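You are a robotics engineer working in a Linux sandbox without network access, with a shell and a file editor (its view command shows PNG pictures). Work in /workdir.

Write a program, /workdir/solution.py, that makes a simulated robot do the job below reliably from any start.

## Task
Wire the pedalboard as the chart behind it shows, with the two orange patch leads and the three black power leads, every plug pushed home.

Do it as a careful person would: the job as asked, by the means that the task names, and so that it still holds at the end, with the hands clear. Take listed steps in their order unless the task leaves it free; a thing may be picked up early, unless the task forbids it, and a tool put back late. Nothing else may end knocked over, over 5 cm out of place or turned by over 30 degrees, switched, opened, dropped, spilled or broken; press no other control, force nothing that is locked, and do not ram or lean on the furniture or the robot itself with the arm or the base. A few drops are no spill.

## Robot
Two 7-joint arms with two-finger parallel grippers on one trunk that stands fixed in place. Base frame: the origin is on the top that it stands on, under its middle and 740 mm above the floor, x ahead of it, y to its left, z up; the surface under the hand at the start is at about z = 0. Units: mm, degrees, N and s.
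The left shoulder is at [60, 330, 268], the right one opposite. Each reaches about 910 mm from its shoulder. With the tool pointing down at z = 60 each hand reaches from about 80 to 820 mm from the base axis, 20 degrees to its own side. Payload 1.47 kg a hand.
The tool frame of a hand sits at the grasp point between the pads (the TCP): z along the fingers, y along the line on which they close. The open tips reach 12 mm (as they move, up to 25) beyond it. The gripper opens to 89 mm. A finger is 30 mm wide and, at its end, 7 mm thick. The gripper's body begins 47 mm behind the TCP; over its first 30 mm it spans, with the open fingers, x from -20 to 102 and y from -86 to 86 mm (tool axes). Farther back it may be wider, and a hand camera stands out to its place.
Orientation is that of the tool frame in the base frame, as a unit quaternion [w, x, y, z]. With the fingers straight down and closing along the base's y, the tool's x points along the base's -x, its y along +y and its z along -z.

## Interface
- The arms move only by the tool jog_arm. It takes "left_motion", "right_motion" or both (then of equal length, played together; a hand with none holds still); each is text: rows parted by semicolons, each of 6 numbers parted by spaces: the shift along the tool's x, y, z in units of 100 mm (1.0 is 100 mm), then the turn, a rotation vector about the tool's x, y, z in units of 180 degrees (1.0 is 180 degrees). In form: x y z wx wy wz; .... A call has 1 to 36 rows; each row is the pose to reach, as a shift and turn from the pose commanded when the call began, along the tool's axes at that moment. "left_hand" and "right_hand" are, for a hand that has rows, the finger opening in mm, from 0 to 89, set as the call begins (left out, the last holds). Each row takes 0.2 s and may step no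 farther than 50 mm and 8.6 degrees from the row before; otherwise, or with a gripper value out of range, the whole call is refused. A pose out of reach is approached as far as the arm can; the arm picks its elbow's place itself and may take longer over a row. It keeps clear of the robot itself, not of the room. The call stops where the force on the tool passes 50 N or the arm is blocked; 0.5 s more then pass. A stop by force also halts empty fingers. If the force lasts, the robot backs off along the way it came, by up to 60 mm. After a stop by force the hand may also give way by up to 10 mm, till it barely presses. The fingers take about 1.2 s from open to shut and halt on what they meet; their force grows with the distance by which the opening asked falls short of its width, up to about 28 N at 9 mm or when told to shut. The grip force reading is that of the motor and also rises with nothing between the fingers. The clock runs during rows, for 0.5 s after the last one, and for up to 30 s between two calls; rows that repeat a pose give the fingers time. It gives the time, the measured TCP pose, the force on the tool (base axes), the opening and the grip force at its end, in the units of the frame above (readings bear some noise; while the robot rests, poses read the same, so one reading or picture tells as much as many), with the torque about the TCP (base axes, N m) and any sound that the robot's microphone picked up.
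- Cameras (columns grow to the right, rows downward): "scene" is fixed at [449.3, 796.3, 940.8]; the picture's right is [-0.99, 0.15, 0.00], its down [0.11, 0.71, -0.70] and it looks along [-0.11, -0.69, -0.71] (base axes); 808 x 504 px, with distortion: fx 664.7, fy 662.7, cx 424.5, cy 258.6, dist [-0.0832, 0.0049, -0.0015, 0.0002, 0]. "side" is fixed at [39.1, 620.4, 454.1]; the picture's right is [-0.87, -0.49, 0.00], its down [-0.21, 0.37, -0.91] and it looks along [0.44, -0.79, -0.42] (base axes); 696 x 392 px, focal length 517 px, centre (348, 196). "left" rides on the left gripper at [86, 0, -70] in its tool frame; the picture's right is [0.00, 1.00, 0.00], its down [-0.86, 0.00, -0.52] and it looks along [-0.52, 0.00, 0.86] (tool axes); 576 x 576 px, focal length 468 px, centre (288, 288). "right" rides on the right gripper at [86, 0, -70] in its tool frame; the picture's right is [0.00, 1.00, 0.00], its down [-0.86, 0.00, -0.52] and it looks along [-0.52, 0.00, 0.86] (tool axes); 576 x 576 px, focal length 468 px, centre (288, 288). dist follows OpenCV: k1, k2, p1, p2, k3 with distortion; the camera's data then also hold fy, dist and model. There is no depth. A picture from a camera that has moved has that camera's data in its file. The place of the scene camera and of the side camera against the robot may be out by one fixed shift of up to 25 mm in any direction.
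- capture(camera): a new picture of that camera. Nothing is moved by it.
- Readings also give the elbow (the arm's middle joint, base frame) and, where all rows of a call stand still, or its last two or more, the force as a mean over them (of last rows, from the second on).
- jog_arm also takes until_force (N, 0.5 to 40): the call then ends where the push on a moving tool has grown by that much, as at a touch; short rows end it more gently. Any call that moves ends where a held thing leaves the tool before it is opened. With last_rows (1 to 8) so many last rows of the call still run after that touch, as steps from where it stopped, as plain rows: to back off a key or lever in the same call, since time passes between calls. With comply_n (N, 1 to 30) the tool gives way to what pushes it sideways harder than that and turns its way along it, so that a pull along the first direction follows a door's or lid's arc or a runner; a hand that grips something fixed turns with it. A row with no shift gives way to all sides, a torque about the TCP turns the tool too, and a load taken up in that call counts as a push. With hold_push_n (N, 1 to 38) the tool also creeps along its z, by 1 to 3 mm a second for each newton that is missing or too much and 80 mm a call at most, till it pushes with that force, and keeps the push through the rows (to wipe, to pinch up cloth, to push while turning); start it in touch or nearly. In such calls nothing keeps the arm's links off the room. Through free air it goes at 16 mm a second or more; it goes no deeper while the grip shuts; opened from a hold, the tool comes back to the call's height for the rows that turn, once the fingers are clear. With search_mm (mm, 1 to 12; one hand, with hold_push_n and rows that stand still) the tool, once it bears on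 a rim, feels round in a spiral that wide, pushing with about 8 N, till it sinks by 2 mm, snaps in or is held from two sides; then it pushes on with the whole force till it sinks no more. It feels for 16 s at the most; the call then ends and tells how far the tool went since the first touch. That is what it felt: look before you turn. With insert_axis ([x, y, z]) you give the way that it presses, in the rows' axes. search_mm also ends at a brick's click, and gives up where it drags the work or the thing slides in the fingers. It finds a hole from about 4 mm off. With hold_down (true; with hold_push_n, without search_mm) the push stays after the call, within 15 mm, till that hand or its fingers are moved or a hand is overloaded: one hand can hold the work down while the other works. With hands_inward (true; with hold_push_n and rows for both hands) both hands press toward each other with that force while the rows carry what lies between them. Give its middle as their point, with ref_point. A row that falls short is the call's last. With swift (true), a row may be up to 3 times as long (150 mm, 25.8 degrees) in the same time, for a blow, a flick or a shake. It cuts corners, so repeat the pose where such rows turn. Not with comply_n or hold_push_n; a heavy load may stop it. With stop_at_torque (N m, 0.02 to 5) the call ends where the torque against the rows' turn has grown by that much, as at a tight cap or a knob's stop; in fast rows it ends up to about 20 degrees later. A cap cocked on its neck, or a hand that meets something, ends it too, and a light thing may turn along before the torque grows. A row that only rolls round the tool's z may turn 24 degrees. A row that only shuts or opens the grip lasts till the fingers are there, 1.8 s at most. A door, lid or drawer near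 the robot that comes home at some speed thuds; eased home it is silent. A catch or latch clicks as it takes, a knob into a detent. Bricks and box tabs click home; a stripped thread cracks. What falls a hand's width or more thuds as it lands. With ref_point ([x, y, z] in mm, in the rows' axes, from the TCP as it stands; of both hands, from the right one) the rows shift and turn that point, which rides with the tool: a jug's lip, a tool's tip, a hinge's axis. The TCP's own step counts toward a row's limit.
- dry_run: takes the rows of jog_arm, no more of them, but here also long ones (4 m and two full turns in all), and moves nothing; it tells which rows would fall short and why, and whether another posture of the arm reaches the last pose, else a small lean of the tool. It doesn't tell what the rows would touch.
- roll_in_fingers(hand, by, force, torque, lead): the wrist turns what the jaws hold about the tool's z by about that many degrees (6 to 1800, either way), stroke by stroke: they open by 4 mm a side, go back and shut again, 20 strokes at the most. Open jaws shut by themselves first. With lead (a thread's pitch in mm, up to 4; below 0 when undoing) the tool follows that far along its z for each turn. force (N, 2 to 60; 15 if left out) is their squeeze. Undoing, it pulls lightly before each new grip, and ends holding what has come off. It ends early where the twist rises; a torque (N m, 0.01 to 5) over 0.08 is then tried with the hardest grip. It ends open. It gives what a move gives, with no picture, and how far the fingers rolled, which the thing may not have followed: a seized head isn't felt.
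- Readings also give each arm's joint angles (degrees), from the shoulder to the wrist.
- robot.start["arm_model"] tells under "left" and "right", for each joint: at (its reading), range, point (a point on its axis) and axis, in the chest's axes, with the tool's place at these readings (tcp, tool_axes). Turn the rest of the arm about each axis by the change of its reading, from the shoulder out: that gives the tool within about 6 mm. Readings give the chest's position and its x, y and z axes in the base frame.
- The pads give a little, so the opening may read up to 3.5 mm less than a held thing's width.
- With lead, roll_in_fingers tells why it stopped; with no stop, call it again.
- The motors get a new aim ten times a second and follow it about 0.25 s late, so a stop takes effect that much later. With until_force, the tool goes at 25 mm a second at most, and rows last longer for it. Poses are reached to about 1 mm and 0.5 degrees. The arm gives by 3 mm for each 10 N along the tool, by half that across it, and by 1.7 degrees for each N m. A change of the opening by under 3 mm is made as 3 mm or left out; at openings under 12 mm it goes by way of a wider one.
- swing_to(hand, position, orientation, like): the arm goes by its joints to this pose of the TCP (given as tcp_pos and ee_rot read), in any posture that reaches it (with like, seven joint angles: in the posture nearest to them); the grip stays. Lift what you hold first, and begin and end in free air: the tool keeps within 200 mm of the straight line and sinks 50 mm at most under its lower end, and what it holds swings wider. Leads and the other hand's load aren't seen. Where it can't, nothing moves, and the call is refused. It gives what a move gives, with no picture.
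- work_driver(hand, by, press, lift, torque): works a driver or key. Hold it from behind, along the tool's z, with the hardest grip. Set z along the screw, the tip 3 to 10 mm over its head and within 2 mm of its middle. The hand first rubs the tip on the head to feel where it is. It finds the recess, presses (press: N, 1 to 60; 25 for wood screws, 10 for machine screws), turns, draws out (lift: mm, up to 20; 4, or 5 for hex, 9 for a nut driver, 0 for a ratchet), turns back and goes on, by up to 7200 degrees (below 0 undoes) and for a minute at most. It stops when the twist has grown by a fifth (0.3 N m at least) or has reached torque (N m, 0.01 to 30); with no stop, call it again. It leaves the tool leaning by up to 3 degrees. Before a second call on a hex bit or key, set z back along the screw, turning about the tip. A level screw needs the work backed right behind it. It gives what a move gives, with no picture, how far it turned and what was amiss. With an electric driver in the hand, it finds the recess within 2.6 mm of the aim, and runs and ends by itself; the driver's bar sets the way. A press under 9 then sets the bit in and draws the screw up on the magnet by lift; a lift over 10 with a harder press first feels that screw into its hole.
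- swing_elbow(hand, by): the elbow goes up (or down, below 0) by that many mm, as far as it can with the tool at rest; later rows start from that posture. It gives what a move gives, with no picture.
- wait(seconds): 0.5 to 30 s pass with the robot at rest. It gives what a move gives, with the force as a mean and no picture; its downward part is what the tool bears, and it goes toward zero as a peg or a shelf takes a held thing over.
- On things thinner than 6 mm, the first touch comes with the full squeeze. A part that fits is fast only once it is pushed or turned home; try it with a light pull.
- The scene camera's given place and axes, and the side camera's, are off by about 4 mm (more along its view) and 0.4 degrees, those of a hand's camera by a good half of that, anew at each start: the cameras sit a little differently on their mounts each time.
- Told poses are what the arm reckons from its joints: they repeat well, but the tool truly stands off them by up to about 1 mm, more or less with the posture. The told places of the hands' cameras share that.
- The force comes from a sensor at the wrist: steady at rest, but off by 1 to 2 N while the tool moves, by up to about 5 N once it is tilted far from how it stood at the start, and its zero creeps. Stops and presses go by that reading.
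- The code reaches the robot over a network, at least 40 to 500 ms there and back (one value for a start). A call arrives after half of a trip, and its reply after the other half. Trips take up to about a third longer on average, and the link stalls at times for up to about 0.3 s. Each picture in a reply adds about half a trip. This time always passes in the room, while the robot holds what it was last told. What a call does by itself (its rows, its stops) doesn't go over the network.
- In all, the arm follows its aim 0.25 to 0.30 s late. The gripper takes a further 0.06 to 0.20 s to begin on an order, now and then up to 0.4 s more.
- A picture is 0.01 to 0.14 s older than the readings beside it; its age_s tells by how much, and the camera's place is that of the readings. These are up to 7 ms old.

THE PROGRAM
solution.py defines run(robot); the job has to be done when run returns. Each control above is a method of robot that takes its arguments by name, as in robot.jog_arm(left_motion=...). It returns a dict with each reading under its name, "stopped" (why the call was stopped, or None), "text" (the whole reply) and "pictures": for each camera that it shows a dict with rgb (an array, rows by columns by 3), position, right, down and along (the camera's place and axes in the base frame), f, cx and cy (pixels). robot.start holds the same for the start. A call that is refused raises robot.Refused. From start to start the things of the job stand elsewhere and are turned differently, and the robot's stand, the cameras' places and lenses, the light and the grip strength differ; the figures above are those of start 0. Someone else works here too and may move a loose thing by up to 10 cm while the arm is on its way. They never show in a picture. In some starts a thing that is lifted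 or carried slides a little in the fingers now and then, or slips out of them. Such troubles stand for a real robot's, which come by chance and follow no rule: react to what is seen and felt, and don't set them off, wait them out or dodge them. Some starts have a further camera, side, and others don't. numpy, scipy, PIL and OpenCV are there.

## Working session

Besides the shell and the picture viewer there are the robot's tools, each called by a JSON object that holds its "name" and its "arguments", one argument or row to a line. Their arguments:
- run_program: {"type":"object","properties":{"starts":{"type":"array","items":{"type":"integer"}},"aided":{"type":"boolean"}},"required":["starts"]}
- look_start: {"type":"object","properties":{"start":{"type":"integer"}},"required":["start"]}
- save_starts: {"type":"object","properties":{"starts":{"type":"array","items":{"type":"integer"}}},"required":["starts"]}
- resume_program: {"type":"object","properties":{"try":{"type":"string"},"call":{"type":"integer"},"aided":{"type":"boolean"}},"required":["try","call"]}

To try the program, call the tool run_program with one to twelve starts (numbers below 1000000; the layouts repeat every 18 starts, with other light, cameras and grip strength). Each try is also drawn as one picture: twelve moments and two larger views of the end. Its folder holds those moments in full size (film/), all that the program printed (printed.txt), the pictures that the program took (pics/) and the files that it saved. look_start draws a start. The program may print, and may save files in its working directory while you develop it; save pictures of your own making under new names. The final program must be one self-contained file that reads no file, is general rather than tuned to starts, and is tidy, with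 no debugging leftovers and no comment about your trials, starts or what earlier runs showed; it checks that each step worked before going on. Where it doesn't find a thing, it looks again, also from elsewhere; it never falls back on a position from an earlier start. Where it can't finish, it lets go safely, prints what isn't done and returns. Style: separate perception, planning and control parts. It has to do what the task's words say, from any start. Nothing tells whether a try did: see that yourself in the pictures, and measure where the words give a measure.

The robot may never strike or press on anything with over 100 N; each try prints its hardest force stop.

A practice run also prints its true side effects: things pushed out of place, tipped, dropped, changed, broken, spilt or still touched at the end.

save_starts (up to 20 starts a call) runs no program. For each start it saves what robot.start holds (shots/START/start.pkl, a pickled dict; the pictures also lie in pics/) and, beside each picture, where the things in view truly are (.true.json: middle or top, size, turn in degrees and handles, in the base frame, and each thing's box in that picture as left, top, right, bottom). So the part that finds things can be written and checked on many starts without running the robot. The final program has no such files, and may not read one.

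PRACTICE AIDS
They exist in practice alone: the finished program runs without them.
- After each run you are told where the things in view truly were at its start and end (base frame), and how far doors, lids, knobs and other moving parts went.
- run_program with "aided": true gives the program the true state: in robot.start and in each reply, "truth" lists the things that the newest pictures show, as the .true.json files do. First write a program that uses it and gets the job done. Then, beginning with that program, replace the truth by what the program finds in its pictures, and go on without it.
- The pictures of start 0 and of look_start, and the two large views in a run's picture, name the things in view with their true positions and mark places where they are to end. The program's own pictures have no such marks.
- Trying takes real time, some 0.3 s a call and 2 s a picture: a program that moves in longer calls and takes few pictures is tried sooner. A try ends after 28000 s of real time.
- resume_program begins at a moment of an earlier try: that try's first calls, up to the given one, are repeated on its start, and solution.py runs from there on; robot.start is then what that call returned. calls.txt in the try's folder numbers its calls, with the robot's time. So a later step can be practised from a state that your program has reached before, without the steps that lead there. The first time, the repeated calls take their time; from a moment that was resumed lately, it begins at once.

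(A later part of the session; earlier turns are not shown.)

```bash
cd /workdir && ls -la . src tmp runs | head -120 && cat build.sh && cat src/a_base.py src/b_facts.py src/bb_see.py
```

```text
.:
total 92
drwxr-xr-x  9 agent agent  4096 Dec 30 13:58 .
drwxr-xr-x 22 root  root   4096 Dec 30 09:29 ..
drwxr-xr-x  2 agent agent  4096 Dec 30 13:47 __pycache__
-rw-r--r--  1 agent agent   130 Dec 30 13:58 build.sh
-rw-r--r--  1 agent agent  4629 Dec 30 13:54 devlib.py
-rw-r--r--  1 agent agent 34509 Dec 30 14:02 main.py
-rw-r--r--  1 agent agent   619 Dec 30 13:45 mont.py
drwxr-xr-x  2 agent agent  4096 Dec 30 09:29 pics
drwxr-xr-x  5 agent agent  4096 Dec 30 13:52 runs
drwxr-xr-x 20 agent agent  4096 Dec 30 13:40 shots
-rw-r--r--  1 agent agent   606 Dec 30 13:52 solution.py
drwxr-xr-x  2 agent agent  4096 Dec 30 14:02 src
drwxr-xr-x  3 agent agent  4096 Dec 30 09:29 start0
drwxr-xr-x  2 agent agent  4096 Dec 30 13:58 tmp

runs:
total 20
drwxr-xr-x 5 agent agent 4096 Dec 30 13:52 .
drwxr-xr-x 9 agent agent 4096 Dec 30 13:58 ..
drwxr-xr-x 4 agent agent 4096 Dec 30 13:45 002_start0
drwxr-xr-x 4 agent agent 4096 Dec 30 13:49 003_start0
drwxr-xr-x 4 agent agent 4096 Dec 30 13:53 004_start2

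src:
total 52
drwxr-xr-x 2 agent agent  4096 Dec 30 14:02 .
drwxr-xr-x 9 agent agent  4096 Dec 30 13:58 ..
-rw-r--r-- 1 agent agent  3001 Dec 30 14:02 a_base.py
-rw-r--r-- 1 agent agent  1412 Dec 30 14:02 b_facts.py
-rw-r--r-- 1 agent agent  7647 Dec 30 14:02 bb_see.py
-rw-r--r-- 1 agent agent 17432 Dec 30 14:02 c_plan.py
-rw-r--r-- 1 agent agent  5017 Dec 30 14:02 d_control.py

tmp:
total 13192
drwxr-xr-x 2 agent agent    4096 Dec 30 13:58 .
drwxr-xr-x 9 agent agent    4096 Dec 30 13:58 ..
-rw-r--r-- 1 agent agent 2955910 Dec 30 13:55 a.png
-rw-r--r-- 1 agent agent 1117377 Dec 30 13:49 b.png
-rw-r--r-- 1 agent agent     469 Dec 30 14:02 m.py
-rw-r--r-- 1 agent agent     967 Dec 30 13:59 m2.py
-rw-r--r-- 1 agent agent    2183 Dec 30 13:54 ov.py
-rw-r--r-- 1 agent agent 2787947 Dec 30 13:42 r.png
-rw-r--r-- 1 agent agent 3303967 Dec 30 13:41 scene0.png
-rw-r--r-- 1 agent agent 3315505 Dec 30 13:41 scene1.png
cd /workdir/src; cat a_base.py b_facts.py $(ls bb_*.py 2>/dev/null) c_plan.py $(ls d_*.py e_*.py f_*.py 2>/dev/null) > ../main.py
"""Wires a pedalboard with two patch leads and three power leads.

The plugs lie flat but go in from above. So each lead is lifted by one plug, which lets the other
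plug hang point down; the free hand takes that one upright, the hands change roles, and with an
upright plug in each hand the lead is carried to the board and pushed home plug by plug.

Parts: facts about the things, geometry, perception, planning, control, and the job itself.
Units are mm, degrees and N; places are in the base frame unless said otherwise.
"""
import math
from dataclasses import dataclass

import cv2
import numpy as np
from scipy import ndimage
from scipy.optimize import least_squares
from scipy.spatial import KDTree
from scipy.spatial.transform import Rotation

# ======================================================================================
# Geometry
# ======================================================================================

UP = np.array([0.0, 0.0, 1.0])


def unit(v):
    v = np.asarray(v, float)
    return v / np.linalg.norm(v, axis=-1, keepdims=True)


def heading(azimuth):
    """The level direction that lies so many degrees to the left of straight ahead."""
    return np.array([math.cos(math.radians(azimuth)), math.sin(math.radians(azimuth)), 0.0])


def azimuth_of(v):
    return math.degrees(math.atan2(v[1], v[0]))


def angle_between(a, b):
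    return math.degrees(math.acos(np.clip(unit(a) @ unit(b), -1, 1)))


def turn(axis, degrees):
    return Rotation.from_rotvec(unit(axis) * math.radians(degrees)).as_matrix()


def turn_onto(a, b):
    """The least turn that takes direction a to direction b."""
    return Rotation.align_vectors([unit(b)], [unit(a)])[0].as_matrix()


@dataclass
class Pose:
    p: np.ndarray
    R: np.ndarray

    def out(self, local):
        return np.asarray(local, float) @ self.R.T + self.p

    def into(self, point):
        return (np.asarray(point, float) - self.p) @ self.R

    def shifted(self, by):
        return Pose(self.p + by, self.R)

    def towards(self, other, share):
        spin = Rotation.from_matrix(other.R @ self.R.T).as_rotvec()
        return Pose(self.p + share * (other.p - self.p), Rotation.from_rotvec(share * spin).as_matrix() @ self.R)

    def gap(self, other):
        """How far another pose is away: (mm, degrees)."""
        return (float(np.linalg.norm(other.p - self.p)),
                math.degrees(Rotation.from_matrix(other.R @ self.R.T).magnitude()))

    @staticmethod
    def placing(local, point, R):
        """The pose of orientation R that has its own point `local` at `point`."""
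        return Pose(np.asarray(point, float) - R @ np.asarray(local, float), R)


def leaning(azimuth, lean):
    """Tool axes with the fingers down and leaning towards an azimuth, the camera on the side behind."""
    h = heading(azimuth)
    s, c = math.sin(math.radians(lean)), math.cos(math.radians(lean))
    z, x = h * s - UP * c, -h * c - UP * s
    return np.column_stack([x, np.cross(z, x), z])

# ======================================================================================
# Facts about the things
# ======================================================================================

@dataclass(frozen=True)
class Kind:
    """A kind of lead. From its point a plug has a pin, a body and a strain relief."""
    name: str
    pin: float
    pin_radius: float
    body: float
    radius: float
    relief: float
    cord: float

    @property
    def length(self):
        return self.pin + self.body + self.relief


PATCH = Kind("orange patch", pin=28.5, pin_radius=3.1, body=38.0, radius=7.0, relief=9.5, cord=255.0)
POWER = Kind("black power", pin=9.5, pin_radius=2.75, body=30.0, radius=6.0, relief=9.0, cord=330.0)

# The board's frame lies in the middle jack of the middle pedal: x towards the chart, y to the left.
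JACKS = {
    "TUNER IN": (0, -138, 0), "TUNER 9V": (0, -108, 0), "TUNER OUT": (0, -78, 0),
    "FUZZ IN": (0, -30, 0), "FUZZ 12V": (0, 0, 0), "FUZZ OUT": (0, 30, 0),
    "ECHO IN": (0, 78, 0), "ECHO 18V": (0, 108, 0), "ECHO OUT": (0, 138, 0),
    "supply 18V": (70, -46, 0), "supply 12V": (70, 0, 0), "supply 9V": (70, 46, 0),
}
JACK_POINTS = np.array(list(JACKS.values()), float)
JACK_HEIGHT = 71.0
BOARD_BOXES = [((-118, -172, -71), (122, 172, -50)), ((-102, -153, -71), (16, 153, 0)),
               ((36, -82, -71), (95, 82, 0)), ((-96, -140, -71), (-33, 140, 17))]

# ======================================================================================
# Perception
# ======================================================================================

class View:
    """A hand camera's picture. The camera's axes are the picture's right, its down and the line of sight."""

    def __init__(self, rgb, camera, focal, centre, side):
        self.rgb, self.camera, self.focal, self.centre, self.side = rgb, camera, focal, centre, side

    @staticmethod
    def of(picture, side):
        axes = Rotation.from_matrix(np.column_stack([picture["right"], picture["down"], picture["along"]]))
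        camera = Pose(np.array(picture["position"], float), axes.as_matrix())
        centre = np.array([picture["cx"], picture["cy"]]) - 0.5
        return View(np.asarray(picture["rgb"], np.float32), camera, picture["f"], centre, side)

    def corrected(self, mount):
        """This view with the camera shifted (mm) and turned (degrees) in its own axes."""
        camera = Pose(self.camera.out(mount[:3]), self.camera.R @ Rotation.from_rotvec(mount[3:], degrees=True).as_matrix())
        return View(self.rgb, camera, self.focal, self.centre, self.side)

    def pixels(self, points):
        local = self.camera.into(points)
        return self.centre + self.focal * local[..., :2] / np.maximum(local[..., 2:], 1e-3)

    def shows(self, points, border=2):
        pixels = self.pixels(points)
        return ((pixels >= border) & (pixels <= np.array(self.rgb.shape[1::-1]) - 1 - border)).all(-1)

    def sample(self, points, image=None):
        """The picture's colours, or another image's values, where the points lie."""
        image = self.rgb if image is None else image
        pixels = np.clip(self.pixels(points), -1e4, 1e4).astype(np.float32)
        flat = pixels.reshape(-1, 2)
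        rows = np.resize(flat, (math.ceil(len(flat) / 1000), 1000, 2))
        values = cv2.remap(image, rows, None, cv2.INTER_LINEAR, borderMode=cv2.BORDER_REPLICATE)
        return values.reshape(-1, *image.shape[2:])[:len(flat)].reshape(pixels.shape[:-1] + image.shape[2:])


def level_grid(x_range, y_range, z, pitch):
    x, y = np.meshgrid(np.arange(*x_range, pitch), np.arange(*y_range, pitch), indexing="ij")
    return np.stack([x, y, np.full_like(x, z, dtype=float)], -1)


def brightness(rgb):
    return np.log(rgb.mean(-1) + 8)


# ---- The board

def board_frame(x, y, z, yaw):
    return Pose(np.array([x, y, z], float), turn(UP, yaw))


def jack_spots(view):
    """Places at the height of the jacks where the picture shows a dark dot of a jack's size."""
    grid = level_grid((80, 700), (-560, 400), JACK_HEIGHT, 0.8)
    light = ndimage.gaussian_filter(view.sample(grid).max(-1), 0.8)
    light = np.log(light + 8)
    angles = np.radians(np.arange(0, 360, 30))
    rim = np.array([ndimage.shift(light, (5.3 * math.cos(a), 5.3 * math.sin(a)), order=1, mode="nearest") for a in angles])
    contrast = (np.sort(rim, 0)[1] - ndimage.gaussian_filter(light, 1.2)) * view.shows(grid, 8)
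    peaks = (contrast == ndimage.maximum_filter(contrast, 11)) & (contrast > 0.12)
    return grid[peaks][np.argsort(-contrast[peaks])[:250]]


def has_pedal_colours(views, board):
    """Whether the pedals and the supply, as far as they show, have the colours that the chart gives them."""
    tests = [((-62, -108), lambda r, g, b: b > 0.6 * r and r < 1.5 * g and g > 50),
             ((-62, 0), lambda r, g, b: r > 1.45 * g and g > b),
             ((-62, 108), lambda r, g, b: g > 1.05 * r and g > b),
             ((65, 0), lambda r, g, b: b > 0.95 * r and b > 0.95 * g)]
    votes = []
    for (x, y), test in tests:
        patch = board.out(level_grid((x - 15, x + 15), (y - 38, y + 38), 0, 4).reshape(-1, 3))
        seen = [test(*np.median(view.sample(patch), 0)) for view in views if view.shows(patch).mean() > 0.9]
        if seen:
            votes.append(any(seen))
    return len(votes) >= 2 and all(votes)


def find_board(views):
    """The board's rough pose from the pattern of its jacks, or None."""
    spots = np.vstack([jack_spots(view) for view in views])[:, :2]
    if len(spots) < 6:
        return None
    tree = KDTree(spots)
    options = []
    for yaw in np.arange(-30, 30.1, 1.5):
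        pattern = (JACK_POINTS @ turn(UP, yaw).T)[:, :2]
        origins = (spots[:, None] - pattern).reshape(-1, 2)
        misses = tree.query(origins[:, None] + pattern, distance_upper_bound=5)[0]
        votes = np.maximum(0, 1 - (misses / 5) ** 2).sum(1)
        options += [(votes[k], *origins[k], yaw) for k in np.argsort(-votes)[:6]]
    for votes, x, y, yaw in sorted(options, reverse=True)[:40]:
        board = board_frame(x, y, JACK_HEIGHT, yaw)
        if votes >= 6 and has_pedal_colours(views, board):
            return board
    return None


def jack_centre(view, near, reach):
    """The middle of an empty jack within reach of a place, from the edge of its dark hole; or None."""
    if not view.shows(near, 14):
        return None
    angles = np.radians(np.arange(0, 360, 15))
    spokes = np.stack([np.cos(angles), np.sin(angles), 0 * angles], -1)
    light = ndimage.gaussian_filter(view.rgb.max(-1), 0.6)
    trials = near + level_grid((-reach, reach + 0.1), (-reach, reach + 0.1), 0, 0.5).reshape(-1, 1, 3)
    step = np.log(view.sample(trials + 4.1 * spokes, light) + 8) - np.log(view.sample(trials + 2.2 * spokes, light) + 8)
    score = np.percentile(step, 25, axis=1) + step.mean(1)
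    if np.percentile(step[np.argmax(score)], 25) < 0.12:
        return None
    centre = trials[np.argmax(score), 0]
    radii = np.arange(1.8, 4.6, 0.1)
    for _ in range(2):
        profile = view.sample(centre + radii[:, None, None] * spokes, light)
        half = (profile[:4].mean(0) + profile[-12:].max(0)) / 2
        edge = radii[0] + 0.1 * (np.cumsum(profile > half, 0) == 0).sum(0)
        shift = np.linalg.lstsq(np.column_stack([spokes[:, :2], np.ones(len(edge))]), edge, rcond=None)[0]
        centre = centre + (shift[0], shift[1], 0)
    return centre if np.std(edge - spokes[:, :2] @ shift[:2]) < 0.35 else None


def calibrate(views, board):
    """Fits the board's pose and how each hand camera sits on its mount to the jacks in the views.

    Returns the board, the mounts, and for each side the number of views that took part.
    """
    def unpack(values):
        return board_frame(*values[:4]), {"left": values[4:10], "right": values[10:16]}

    values = np.concatenate([board.p, [azimuth_of(board.R[:, 0])], np.zeros(12)])
    for reach in (7, 2):
        board, mounts = unpack(values)
        sightings = []
        for view in views:
            fitted = view.corrected(mounts[view.side])
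            found = [(local, jack_centre(fitted, board.out(local), reach)) for local in JACK_POINTS]
            found = [(local, fitted.pixels(centre)) for local, centre in found if centre is not None]
            if len(found) >= 4:
                sightings.append((view, *map(np.array, zip(*found))))

        def misses(values):
            board, mounts = unpack(values)
            rows = [values[4:16] / np.tile([2.5, 2.5, 2.5, 0.3, 0.3, 0.3], 2), values[16:] / 0.4]
            for (view, local, pixels), sag in zip(sightings, values[16:].reshape(-1, 3)):
                rows.append((view.corrected(mounts[view.side]).pixels(board.out(local) + sag) - pixels).ravel() / 0.4)
            return np.concatenate(rows)

        values = least_squares(misses, np.concatenate([values[:16], np.zeros(3 * len(sightings))]), loss="soft_l1").x
    used = {side: sum(view.side == side for view, _, _ in sightings) for side in SIDES}
    return (*unpack(values), used)
```

```bash
cd /workdir && cat src/c_plan.py src/d_control.py
```

```text
# ======================================================================================
# Planning: the arms, the room, and ways through it
# ======================================================================================

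def hand_spheres(opening):
    """Spheres (x, y, z, radius) that cover a gripper, in its tool frame; the fingers come first."""
    half, reach = opening / 2, 25 - 13 * (opening / 89) ** 2
    spheres = []
    for side in (-1, 1):
        spheres += [(x, side * (half + 3.5), reach - z, 4.5) for x in (-12, 0, 12) for z in (4, 14, 24, 35)]
        spheres += [(0, side * (half + 6.5), reach - z, 7) for z in (13, 23, 33)]
    for side in (-1, 1):
        spheres += [(0, side * (half + 11), reach - 50, 15), (0, side * (38 + 0.36 * opening), -48, 17)]
        spheres += [(2, side * 22, z, r) for z, r in ((-72, 32), (-100, 34), (-130, 36))]
        spheres += [(0, side * 44, -165, 14)]
    spheres += [(88, 0, -83, 22), (62, 0, -103, 10), (44, 0, -116, 10), (-42, 0, -101, 27)]
    return np.array(spheres, float)


FINGER_SPHERES = 30


class Arm:
    """Kinematics and bulk of one arm. Postures come as arrays of shape (n, 7)."""

    def __init__(self, start, side):
        model = start["arm_model"][side]
        chest = Pose(np.array(start["chest position"], float), np.array(start["chest axes"], float).T)
        self.zero = np.array(model["at"], float)
        self.low, self.high = (np.array(model["range"], float) + (3, -3)).T
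        self.points = chest.out(model["point"])
        self.axes = unit(np.array(model["axis"]) @ chest.R.T)
        self.tool = Pose(chest.out(model["tcp"]),
                         Rotation.from_matrix(chest.R @ np.array(model["tool_axes"]).T).as_matrix())
        self.cross = np.array([np.cross(np.eye(3), axis) for axis in self.axes])
        self.link_of, self.centres, self.radii = self._link_spheres()

    def _link_spheres(self):
        mirror = np.sign(self.axes[0][2])
        upper, fore = mirror * self.axes[2], mirror * self.axes[4]
        out2, out4, out6 = (-mirror * self.axes[k] for k in (1, 3, 5))
        shoulder, elbow, wrist, flange = self.points[[0, 3, 4, 6]]
        root = wrist - 342.5 * fore
        chains = [
            (0, 48, [shoulder - 230 * UP, shoulder - 110 * UP]),
            (1, 47, [shoulder - 70 * UP, shoulder]),
            (2, 43, [shoulder - 85 * out2, shoulder - 80 * out2 + 110 * upper, shoulder + 130 * upper]),
            (3, 46, [shoulder + 165 * upper, shoulder + 230 * upper, elbow]),
            (4, 42, [elbow + 45 * out4, elbow + 92 * out4, root + 85 * out4 + 90 * fore, root + 100 * fore]),
            (5, 42, [root + 140 * fore, root + 200 * fore]),
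            (5, 35, [root + 225 * fore + 45 * out6, wrist + 72 * out6 - 70 * fore, wrist + 65 * out6]),
            (6, 41, [wrist + 25 * out6, wrist, flange - 97 * self.tool.R[:, 2], flange]),
        ]
        spheres = []
        for link, radius, corners in chains:
            spheres.append((link, corners[0], radius))
            for a, b in zip(corners, corners[1:]):
                count = math.ceil(np.linalg.norm(b - a) / 40)
                spheres += [(link, a + (b - a) * (k + 1) / count, radius) for k in range(count)]
        return tuple(np.array(column) for column in zip(*spheres))

    def _links(self, q):
        angles = np.radians(q - self.zero)[:, :, None, None]
        steps = np.eye(3) + np.sin(angles) * self.cross + (1 - np.cos(angles)) * (self.cross @ self.cross)
        R, t = [np.broadcast_to(np.eye(3), (len(q), 3, 3))], [np.zeros((len(q), 3))]
        for k in range(7):
            R.append(R[-1] @ steps[:, k])
            t.append(t[-1] + (R[-2] - R[-1]) @ self.points[k])
        return np.stack(R, 1), np.stack(t, 1)

    def tools(self, q):
        R, t = self._links(q)
        return R[:, 7] @ self.tool.p + t[:, 7], R[:, 7] @ self.tool.R

    def pose(self, q):
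        p, R = self.tools(np.array([q], float))
        return Pose(p[0], R[0])

    def spheres(self, q, opening):
        """Centres (n, m, 3) and radii (m) of the links' spheres, followed by the hand's."""
        R, t = self._links(q)
        links = np.einsum("nmij,mj->nmi", R[:, self.link_of], self.centres) + t[:, self.link_of]
        hand = hand_spheres(opening)
        centres = np.einsum("nij,mj->nmi", R[:, 7], self.tool.out(hand[:, :3])) + t[:, 7, None]
        return np.concatenate([links, centres], 1), np.concatenate([self.radii, hand[:, 3]])

    def _jacobian(self, q):
        """The tool's positions and axes, and its motion (n, 7, 6) per radian of each joint."""
        R, t = self._links(q)
        p = R[:, 7] @ self.tool.p + t[:, 7]
        axes = np.einsum("nkij,kj->nki", R[:, :7], self.axes)
        points = np.einsum("nkij,kj->nki", R[:, :7], self.points) + t[:, :7]
        return p, R[:, 7] @ self.tool.R, np.concatenate([np.cross(axes, p[:, None] - points) / 300, axes], 2)

    def _step(self, q, goal, damping):
        """The least joint motion towards a pose, and the miss before it in mm."""
        p, R, J = self._jacobian(q)
        spin = Rotation.from_matrix(goal.R @ R.transpose(0, 2, 1)).as_rotvec()
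        miss = np.concatenate([(goal.p - p) / 300, spin], 1)
        dq = J @ np.linalg.solve(J.transpose(0, 2, 1) @ J + damping * np.eye(6), miss[..., None])
        return np.degrees(dq[..., 0]), 300 * np.linalg.norm(miss, axis=1)

    def solve(self, goal, seeds):
        """Distinct postures that reach a pose, searched from the seed postures."""
        q = np.array(seeds, float)
        for count in range(36):
            dq, miss = self._step(q, goal, 0.02 if count < 15 else 1e-4)
            q += dq * np.minimum(1, 25 / (np.abs(dq).max(1, keepdims=True) + 1e-9))
            q[:, [0, 2, 4, 6]] = (q[:, [0, 2, 4, 6]] + 180) % 360 - 180
            q[:, [1, 3, 5]] = np.clip(q, self.low, self.high)[:, [1, 3, 5]]
        q = q[(miss < 0.3) & self.within_limits(q)]
        return q[np.sort(np.unique(np.round(q / 8), axis=0, return_index=True)[1])]

    def follow(self, q, poses):
        """The postures (steps, n, 7) that straight jogs through the poses lead to, and which ones get there."""
        track, good = [np.array(q, float)], np.ones(len(q), bool)
        for a, b in zip(poses, poses[1:]):
            distance, angle = a.gap(b)
            count = max(1, math.ceil(distance / 20), math.ceil(angle / 5))
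            for k in range(count):
                q, goal = track[-1], a.towards(b, (k + 1) / count)
                for _ in range(2):
                    dq, miss = self._step(q, goal, 1e-4)
                    q = q + np.clip(dq, -25, 25)
                good &= (miss < 5) & self.within_limits(q) & (np.abs(q - track[-1]).max(1) < 18)
                track.append(q)
        return np.array(track), good

    def self_motion(self, q, way, step, count):
        """Postures, a step apart, that the arm passes as it swings its elbow one way with the tool at rest."""
        goal, chain, last = self.pose(q), [], None
        for _ in range(count):
            idle = np.linalg.svd(self._jacobian(q[None])[2][0])[0][:, 6]
            idle = idle * (way if last is None else np.sign(idle @ last))
            q, last = q + step * idle / np.abs(idle).max(), idle
            for _ in range(3):
                q = q + self._step(q[None], goal, 1e-4)[0][0]
            if not self.within_limits(q):
                break
            chain.append(q)
        return np.array(chain)

    def within_limits(self, q):
        return ((q >= self.low) & (q <= self.high)).all(-1)


def box_distance(points, low, high):
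    beyond = np.maximum(np.subtract(low, points), np.subtract(points, high))
    return np.linalg.norm(np.maximum(beyond, 0), axis=-1) + np.minimum(beyond.max(-1), 0)


def rod_distance(points, a, b):
    a, b = np.asarray(a, float), np.asarray(b, float)
    share = np.clip((points - a) @ (b - a) / ((b - a) @ (b - a)), 0, 1)
    return np.linalg.norm(points - a - share[..., None] * (b - a), axis=-1)


def sphere_gap(a, a_radii, b, b_radii):
    """The least gap between two sets of spheres, for each posture."""
    squares = (a * a).sum(-1)[:, :, None] + (b * b).sum(-1)[:, None] - 2 * a @ b.transpose(0, 2, 1)
    return (np.sqrt(np.maximum(squares, 0)) - a_radii[:, None] - b_radii).min((1, 2))


class Room:
    """What the arms have to keep clear of."""

    def __init__(self, wall_y, board=None):
        self.wall_y = wall_y
        self.board = board
        self.standing = {}
        self.hanging = None

    def fixed_distance(self, points):
        """From the wall, the chart and the robot's own mast."""
        distance = points[..., 1] - self.wall_y
        distance = np.minimum(distance, rod_distance(points, (-5, 0, 90), (-190, 0, 790)) - 25)
        distance = np.minimum(distance, box_distance(points, (-90, -48, 0), (80, 48, 118)))
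        if self.board is not None:
            local = self.board.into(points)
            distance = np.minimum(distance, 125 + 0.3 * np.clip(points[..., 2], 0, 450) - local[..., 0])
        return distance

    def work_distance(self, points):
        """From the table, the board and the plugs that stand in it."""
        distance = points[..., 2]
        if self.board is not None:
            local = self.board.into(points)
            for low, high in BOARD_BOXES:
                distance = np.minimum(distance, box_distance(local, low, high))
            for jack, kind in self.standing.items():
                foot = np.array(JACKS[jack])
                distance = np.minimum(distance, rod_distance(local, foot, foot + UP * kind.body) - kind.radius)
        return distance

    def cord_distance(self, points):
        """From where cords may be: the loops over the board, and a lead that hangs from a hand."""
        distance = np.full(points.shape[:-1], np.inf)
        if self.standing:
            distance = box_distance(self.board.into(points), (-60, -170, -71), (130, 170, 140))
        if self.hanging is not None:
            distance = np.minimum(distance, rod_distance(points, *self.hanging) - 25)
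        return distance


SIDES = ("left", "right")
OTHER = {"left": "right", "right": "left"}


class Trouble(Exception):
    """A step could not be done or did not work."""


class Planner:
    """Finds postures and ways for one arm at a time. `state` gives each arm's (posture, opening)."""

    EASY = np.array([10, -15, 15, 125, 0, 65, 0], float)
    EASY_WEIGHT = np.array([0.06, 0.12, 0.06, 0.03, 0.10, 0.05, 0.0])
    TRAVEL_WEIGHT = np.array([1, 1.2, 1, 1, 0.6, 0.6, 0.3])

    def __init__(self, arms, room):
        self.arms, self.room = arms, room
        self.random = np.random.default_rng(0)
        self.seeds = self.random.uniform([-100, -55, -100, 70, -80, 10, -175], [100, 45, 100, 165, 80, 120, 175], (60, 7))

    def clearance(self, side, q, state, fine=False):
        """The room to spare, beyond the margins, at each posture. Fine work lets the fingers touch things."""
        arm = self.arms[side]
        centres, radii = arm.spheres(q, state[side][1])
        links = len(arm.radii)
        link_of = np.concatenate([arm.link_of, np.full(len(radii) - links, 7)])
        moving = link_of > 1
        coarse = np.ones(len(radii), bool)
        coarse[links:links + FINGER_SPHERES] = False
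        coarse[links:links + FINGER_SPHERES:4] = True
        spare = (self.room.fixed_distance(centres[:, moving]) - radii[moving]).min(1) - 8

        near = link_of > 4
        if fine:
            near[links:links + FINGER_SPHERES] = False
            spare = np.minimum(spare, 4 * (self.room.work_distance(centres[:, near]) - radii[near]).min(1) - 8)
        else:
            spare = np.minimum(spare, (self.room.work_distance(centres[:, near]) - radii[near]).min(1) - 15)
            spare = np.minimum(spare, (self.room.cord_distance(centres[:, near]) - radii[near]).min(1))

        inner, outer = link_of <= 2, (link_of >= 5) & coarse
        spare = np.minimum(spare, sphere_gap(centres[:, inner], radii[inner], centres[:, outer], radii[outer]) - 10)
        other_q, other_opening = state[OTHER[side]]
        others, other_radii = self.arms[OTHER[side]].spheres(np.atleast_2d(other_q), other_opening)
        mine = moving & coarse
        return np.minimum(spare, sphere_gap(centres[:, mine], radii[mine], others[:, coarse], other_radii[coarse]) - 15)

    def merit(self, side, q, poses, state, fine):
        """How well jogs through the poses would go from each posture; minus infinity where they fail."""
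        arm = self.arms[side]
        track, good = arm.follow(q, poses)
        merit = np.full(len(q), -np.inf)
        track = track[:, good]
        if good.any():
            spare = self.clearance(side, track.reshape(-1, 7), state, fine).reshape(track.shape[:2])
            slack = np.minimum(track - arm.low, arm.high - track).min((0, 2))
            unease = np.abs(track - self.EASY).max(0) @ self.EASY_WEIGHT
            allowed = spare.min(0) >= np.minimum(0, spare[0] - 1)
            merit[good] = np.where(allowed, np.minimum(spare[1:].min(0) if len(spare) > 1 else spare[0], 30)
                                   + 1.5 * np.minimum(slack, 15) - unease, -np.inf)
        return merit

    def postures(self, side, poses, state, fine=False, wrist=0):
        """(merit, posture) for the first pose, best first, from which jogs lead on through the rest.

        `wrist` is the sign that the last joint must have, or 0 for either.
        """
        now = state[side][0]
        q = self.arms[side].solve(poses[0], np.vstack([now, self.seeds]))
        q = q[q[:, 6] * wrist >= 0]
        if len(q):
            q = q[self.clearance(side, q, state, fine) >= 0]
        if not len(q):
            return []
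        merit = self.merit(side, q, poses, state, fine) - 0.06 * np.abs(q - now) @ self.TRAVEL_WEIGHT
        return [(merit[k], q[k]) for k in np.argsort(-merit) if np.isfinite(merit[k])]

    def elbow_swing(self, side, poses, state, fine):
        """The postures, with the tool at rest, that lead to the best one for jogs through the poses."""
        arm, now = self.arms[side], state[side][0]
        least = min(0, self.clearance(side, now[None], state, fine)[0] - 1)
        chains = [[]]
        for way in (1, -1):
            chain = arm.self_motion(now, way, step=8, count=16)
            if len(chain):
                free = np.append(self.clearance(side, chain, state, fine) >= least, False)
                chains += [list(chain[:k + 1]) for k in range(int(np.argmin(free)))]
        ends = np.array([chain[-1] if chain else now for chain in chains])
        merit = self.merit(side, ends, poses, state, fine) - [10 + len(chain) if chain else 0 for chain in chains]
        if not np.isfinite(merit.max()):
            return None
        return chains[int(np.argmax(merit))][::-1][::3][::-1]

    def way(self, side, goal, state, keep=None):
        """Postures that lead to a goal by straight moves of the joints, or None.

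        `keep(positions, axes)` tells which tool poses are allowed on the way.
        """
        arm, now = self.arms[side], state[side][0]
        lack = min(0, self.clearance(side, now[None], state)[0])

        def line(a, b):
            count = max(1, math.ceil((np.abs(b - a) * self.TRAVEL_WEIGHT).max() / 2.5))
            q = a + np.linspace(0, 1, count + 1)[1:, None] * (b - a)
            least = np.minimum(0, lack - 2 + 0.25 * np.abs(q - now).max(1)) if lack else 0
            free = self.clearance(side, q, state) >= least
            if keep is not None:
                free &= keep(*arm.tools(q))
            return q[:int(np.argmin(np.append(free, False)))], free.all()

        path = [now, goal] if line(now, goal)[1] else self._grow_trees(arm, now, goal, line)
        if path is None:
            return None
        short = [now]
        while len(path) > 1:
            k = next(k for k in range(len(path) - 1, 0, -1) if k == 1 or line(path[0], path[k])[1])
            pieces = math.ceil((np.abs(path[k] - path[0]) * self.TRAVEL_WEIGHT).max() / 45)
            short += [path[0] + (path[k] - path[0]) * (n + 1) / pieces for n in range(pieces)]
            path = path[k:]
        return short[1:]

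    def _grow_trees(self, arm, start, goal, line):
        """Grows a random tree of postures from each end until the two meet."""
        trees = [([start], [None]), ([goal], [None])]

        def reach(tree, target):
            nodes, parents = tree
            k = int(np.argmin(np.linalg.norm((np.array(nodes) - target) * self.TRAVEL_WEIGHT, axis=1)))
            free, whole = line(nodes[k], target)
            if len(free) < 3 and not whole:
                return None, False
            nodes.append(target if whole else free[-2])
            parents.append(k)
            return nodes[-1], whole

        def branch(tree):
            k, path = len(tree[0]) - 1, []
            while k is not None:
                path.append(tree[0][k])
                k = tree[1][k]
            return path

        for count in range(250):
            middle = start + self.random.uniform(-0.1, 1.1) * (goal - start)
            target = np.clip(middle + self.random.normal(0, 10 + 0.2 * count, 7), arm.low, arm.high)
            node, _ = reach(trees[count % 2], target)
            if node is not None and reach(trees[1 - count % 2], node)[1]:
                return branch(trees[0])[::-1] + branch(trees[1])[1:]
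        return None

# ======================================================================================
# Control: the robot's calls
# ======================================================================================

class Rig:
    """The robot with its latest readings. Moves go through the planner and raise Trouble if they fail."""

    def __init__(self, robot):
        self.robot = robot
        self.readings = robot.start
        self.arms = {side: Arm(robot.start, side) for side in SIDES}
        centres, radii = self.arms["right"].spheres(self.posture("right")[None], self.opening("right"))
        self.room = Room(wall_y=(centres[0, :, 1] - radii).min() + 8)
        self.planner = Planner(self.arms, self.room)
        self.mounts = {side: np.zeros(6) for side in SIDES}

    def pose(self, side):
        w, x, y, z = self.readings[side + "_ee_rot"]
        return Pose(np.array(self.readings[side + "_tcp_pos"], float), Rotation.from_quat([x, y, z, w]).as_matrix())

    def posture(self, side):
        return np.array(self.readings[side + "_joint angles"], float)

    def opening(self, side):
        return float(self.readings[side + "_opening"])

    def force(self, side):
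        return np.array(self.readings[side + "_ft_force"], float)

    def state(self):
        return {side: (self.posture(side), self.opening(side)) for side in SIDES}

    def _call(self, name, **arguments):
        try:
            self.readings = getattr(self.robot, name)(**arguments)
        except self.robot.Refused as refusal:
            raise Trouble(f"{name} was refused: {refusal}") from refusal
        return self.readings["stopped"]

    def look(self, side):
        picture = self.robot.capture(camera=side)["pictures"][side]
        return View.of(picture, side).corrected(self.mounts[side])

    def wait(self, seconds):
        self._call("wait", seconds=seconds)

    def grip(self, side, opening):
        """Sets the fingers and returns the opening that they reach."""
        self._call("jog_arm", **{side + "_motion": "0 0 0 0 0 0", side + "_hand": float(opening)})
        return self.opening(side)

    def jog(self, goals, step=30.0, **options):
        """Straight moves of one hand or both, unchecked. Returns why the robot stopped, if it did."""
        gaps = [self.pose(side).gap(goal) for side, goal in goals.items()]
        count = max(max(math.ceil(distance / step), math.ceil(angle / 6)) for distance, angle in gaps)
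        count = min(36, max(1, count))
        for side, goal in goals.items():
            now = self.pose(side)
            whole = np.concatenate([now.into(goal.p) / 100, Rotation.from_matrix(now.R.T @ goal.R).as_rotvec() / math.pi])
            options[side + "_motion"] = "; ".join(" ".join(f"{value:.5f}" for value in whole * (k + 1) / count)
                                                  for k in range(count))
        return self._call("jog_arm", **options)

    def swing(self, side, postures):
        for q in postures:
            pose = self.arms[side].pose(q)
            x, y, z, w = Rotation.from_matrix(pose.R).as_quat().tolist()
            stopped = self._call("swing_to", hand=side, position=pose.p.tolist(), orientation=[w, x, y, z], like=q.tolist())
            if stopped:
                raise Trouble(stopped)

    def travel(self, side, choices, fine=False, wrist=0, keep=None):
        """Takes a hand round all obstacles to the start of the best of several lists of poses.

        The rest of that list can then be jogged through. Returns the index of the list.
        """
        state = self.state()
        ranked = [(merit - 4 * k, k, q) for k, poses in enumerate(choices)
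                  for merit, q in self.planner.postures(side, poses, state, fine, wrist)[:2]]
        for _, k, q in sorted(ranked, key=lambda option: -option[0])[:4]:
            way = self.planner.way(side, q, state, keep)
            if way is not None:
                self.swing(side, way)
                return k
        raise Trouble(f"the {side} hand has no free way to {np.round(choices[0][0].p)}")

    def ready(self, side, poses, fine=False, state=None):
        """Swings the elbow, if need be, so that jogs from here through the poses keep clear."""
        postures = self.planner.elbow_swing(side, [self.pose(side), *poses], state or self.state(), fine)
        if postures is None:
            raise Trouble(f"the {side} hand can't move straight to {np.round(poses[-1].p)}")
        self.swing(side, postures)

    def glide(self, side, goal, fine=True, **options):
        """A checked straight move of one hand."""
        self.ready(side, [goal], fine)
        stopped = self.jog({side: goal}, **options)
        if stopped:
            raise Trouble(stopped)

    def settle(self, side, goal):
        """Takes out what a move has fallen short by."""
        for _ in range(2):
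            distance, angle = self.pose(side).gap(goal)
            if distance < 0.45 and angle < 0.4:
                break
            self.jog({side: goal})
```

```bash
cd /workdir && cat devlib.py mont.py tmp/m.py; cat solution.py
```

```text
import numpy as np, cv2, pickle, json, math
from scipy.spatial.transform import Rotation as Rot, Slerp
np.set_printoptions(precision=2, suppress=True, linewidth=160)
def unit(v):
    v=np.asarray(v,float); return v/np.linalg.norm(v)
def q2R(q): return Rot.from_quat([q[1],q[2],q[3],q[0]]).as_matrix()
def R2q(R):
    x,y,z,w=Rot.from_matrix(R).as_quat(); return [float(w),float(x),float(y),float(z)]
def rot(axis,deg): return Rot.from_rotvec(unit(axis)*np.radians(deg)).as_matrix()
DOWN=np.diag([-1.,1,-1])
def frame(z,xhint):
    z=unit(z); x=unit(np.asarray(xhint,float)-z*np.dot(xhint,z)); return np.column_stack([x,np.cross(z,x),z])
CAM_P=np.array([86.,0,-70]); CAM_R=np.column_stack([[0,1,0],[-0.8565,0,-0.5162],[-0.5162,0,0.8565]])
def cam_pose(pos,along,down):
    a=unit(along); d=unit(np.asarray(down,float)-a*np.dot(down,a)); r=np.cross(d,a)
    R=np.column_stack([r,d,a])@np.linalg.inv(CAM_R)
    R=Rot.from_matrix(R).as_matrix()
    return np.asarray(pos,float)-R@CAM_P,R
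class Dev:
    def __init__(s,robot):
        s.r=robot; s.last=robot.start; s.n=0
    def pose(s,h): return np.array(s.last[h+'_tcp_pos'],float), q2R(s.last[h+'_ee_rot'])
    def upd(s,r):
        if 'left_tcp_pos' in r: s.last=r
        return r
    def rows(s,h,p,R,step=45,astep=8):
        p0,R0=s.pose(h)
        d=R0.T@(np.asarray(p,float)-p0); w=Rot.from_matrix(R0.T@R).as_rotvec()
        n=max(1,math.ceil(np.linalg.norm(d)/step),math.ceil(np.degrees(np.linalg.norm(w))/astep))
        return '; '.join(' '.join(f'{v:.5f}' for v in np.r_[d*k/n/100,w*k/n/np.pi]) for k in range(1,n+1))
    def move(s,h,p,R,step=45,astep=8,grip=None,**kw):
        a={h+'_motion':s.rows(h,p,R,step,astep)}
        if grip is not None: a[h+'_hand']=grip
        r=s.upd(s.r.jog_arm(**a,**kw))
        p1,R1=s.pose(h)
        print(h,'t',r['clock'],'to',np.asarray(p,float),'err',p1-p,'ang %.1f'%np.degrees(np.linalg.norm(Rot.from_matrix(R1.T@R).as_rotvec())),'F',r[h+'_ft_force'],'op',r[h+'_opening'],'stop',r['stopped'],'q',r[h+'_joint angles'],list(r['pictures']))
        return r
    def grip(s,h,w,n=1):
        r=s.upd(s.r.jog_arm(**{h+'_motion':'; '.join(['0 0 0 0 0 0']*n),h+'_hand':w}))
        print(h,'grip',w,'->',r[h+'_opening'],r[h+'_grip_force'],'F',r[h+'_ft_force'],r['stopped'],'t',r['clock']); return r
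    def swing(s,h,p,R,like=None):
        kw={} if like is None else {'like':[float(v) for v in like]}
        r=s.upd(s.r.swing_to(hand=h,position=[float(v) for v in p],orientation=R2q(R),**kw))
        print(h,'swing t',r['clock'],np.asarray(p,float),'err',s.pose(h)[0]-p,r['stopped'],r[h+'_joint angles']); return r
    def snap(s,c,name):
        r=s.upd(s.r.capture(camera=c))
        d={k:v for k,v in r.items() if k!='pictures'}; d['pic']=r['pictures'][c]; d['state']={k:v for k,v in s.last.items() if k!='pictures'}
        pickle.dump(d,open(name+'.pkl','wb')); cv2.imwrite(name+'.png',r['pictures'][c]['rgb'][:,:,::-1])
        return r
def ray(pic,u,v):
    return unit(pic['along']+pic['right']*(u-pic['cx'])/pic['f']+pic['down']*(v-pic['cy'])/pic['f'])
def onz(pic,u,v,z):
    r=ray(pic,u,v); return pic['position']+r*(z-pic['position'][2])/r[2]
def tri(obs):
    A=np.zeros((3,3)); b=np.zeros(3)
    for pic,u,v in obs:
        r=ray(pic,u,v); M=np.eye(3)-np.outer(r,r); A+=M; b+=M@pic['position']
    return np.linalg.solve(A,b)
def proj(pic,P):
    d=np.asarray(P,float)-pic['position']; z=d@pic['along']
    return np.stack([pic['cx']+pic['f']*(d@pic['right'])/z,pic['cy']+pic['f']*(d@pic['down'])/z],-1)
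def load(f): return pickle.load(open(f,'rb'))
class Kin:
    def __init__(s,start,h):
        m=start['arm_model'][h]; C=np.array(start['chest axes']).T; c=np.array(start['chest position'])
        s.q0=np.array(m['at']); s.lim=np.array(m['range']); s.P=np.array(m['point'])@C.T+c; s.A=np.array([unit(a) for a in np.array(m['axis'])@C.T])
        s.tcp=C@np.array(m['tcp'])+c; s.R=Rot.from_matrix(C@np.array(m['tool_axes']).T).as_matrix()
    def fk(s,q):
        R=np.eye(3); t=np.zeros(3); P=[]; A=[]
        for i in range(7):
            P.append(R@s.P[i]+t); A.append(R@s.A[i])
            Ri=cv2.Rodrigues(s.A[i]*np.radians(q[i]-s.q0[i]))[0]
            t=t+R@(s.P[i]-Ri@s.P[i]); R=R@Ri
        return R@s.tcp+t,R@s.R,np.array(P),np.array(A)
def projd(pic,P):
    d=np.asarray(P,float).reshape(-1,3)-pic['position']; z=d@pic['along']; x=d@pic['right']/z; y=d@pic['down']/z
    if 'dist' in pic:
        k1,k2,p1,p2,k3=pic['dist']; r2=x*x+y*y; g=1+k1*r2+k2*r2*r2; x,y=x*g+2*p1*x*y+p2*(r2+2*x*x),y*g+p1*(r2+2*y*y)+2*p2*x*y
    return np.stack([pic['cx']+pic['f']*x,pic['cy']+pic.get('fy',pic['f'])*y],-1),z
import sys,cv2,numpy as np
out=sys.argv[1]; cols=int(sys.argv[2]); sz=int(sys.argv[3]); fs=sys.argv[4:]
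ims=[]
for f in fs:
    im=cv2.imread(f); h,w=im.shape[:2]; s=sz/max(h,w); im=cv2.resize(im,None,fx=s,fy=s,interpolation=cv2.INTER_AREA if s<1 else cv2.INTER_CUBIC)
    cv2.putText(im,f.split('/')[-1][:-4],(4,14),0,0.5,(0,255,255),1); ims.append(im)
H=max(i.shape[0] for i in ims); W=max(i.shape[1] for i in ims)
ims=[cv2.copyMakeBorder(i,0,H-i.shape[0],0,W-i.shape[1],0) for i in ims]
while len(ims)%cols: ims.append(ims[0]*0)
cv2.imwrite(out,np.vstack([np.hstack(ims[i:i+cols]) for i in range(0,len(ims),cols)]))
import sys,time,pickle; sys.path.insert(0,'/workdir')
from main import *
np.set_printoptions(precision=2,suppress=True,linewidth=200)
for i in range(18):
    s=pickle.load(open(f'shots/{i}/start.pkl','rb')); t=time.time()
    V=[View.of(s['pictures'][h],h) for h in SIDES]
    b=find_board(V)
    if b is None: print(i,None); continue
    b2,m,u=calibrate(V,b)
    print(i,b.p,round(azimuth_of(b.R[:,0]),1),b2.p,round(azimuth_of(b2.R[:,0]),1),u,round(time.time()-t,1))
import sys; sys.path.insert(0,'/workdir')
from devlib import *
def run(robot):
    d=Dev(robot); K=Kin(robot.start,'left'); rng=np.random.default_rng(1); n=0
    d.swing('right',[300,-250,280],DOWN,like=[10,-35,3.5,135,1.7,81,-165])
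    while n<26:
        q=rng.uniform([-70,-60,-100,20,-160,-40,-160],[120,40,100,150,160,140,160])
        p,R,P,A=K.fk(q)
        if not(0<p[0]<480 and -50<p[1]<520 and 380<p[2]<800 and P[4][2]>400 and P[4][0]<520): continue
        try: d.swing('left',p,R,like=q)
        except robot.Refused as e: print('refused',e); continue
        d.snap('scene',f's{n:02d}'); n+=1
```

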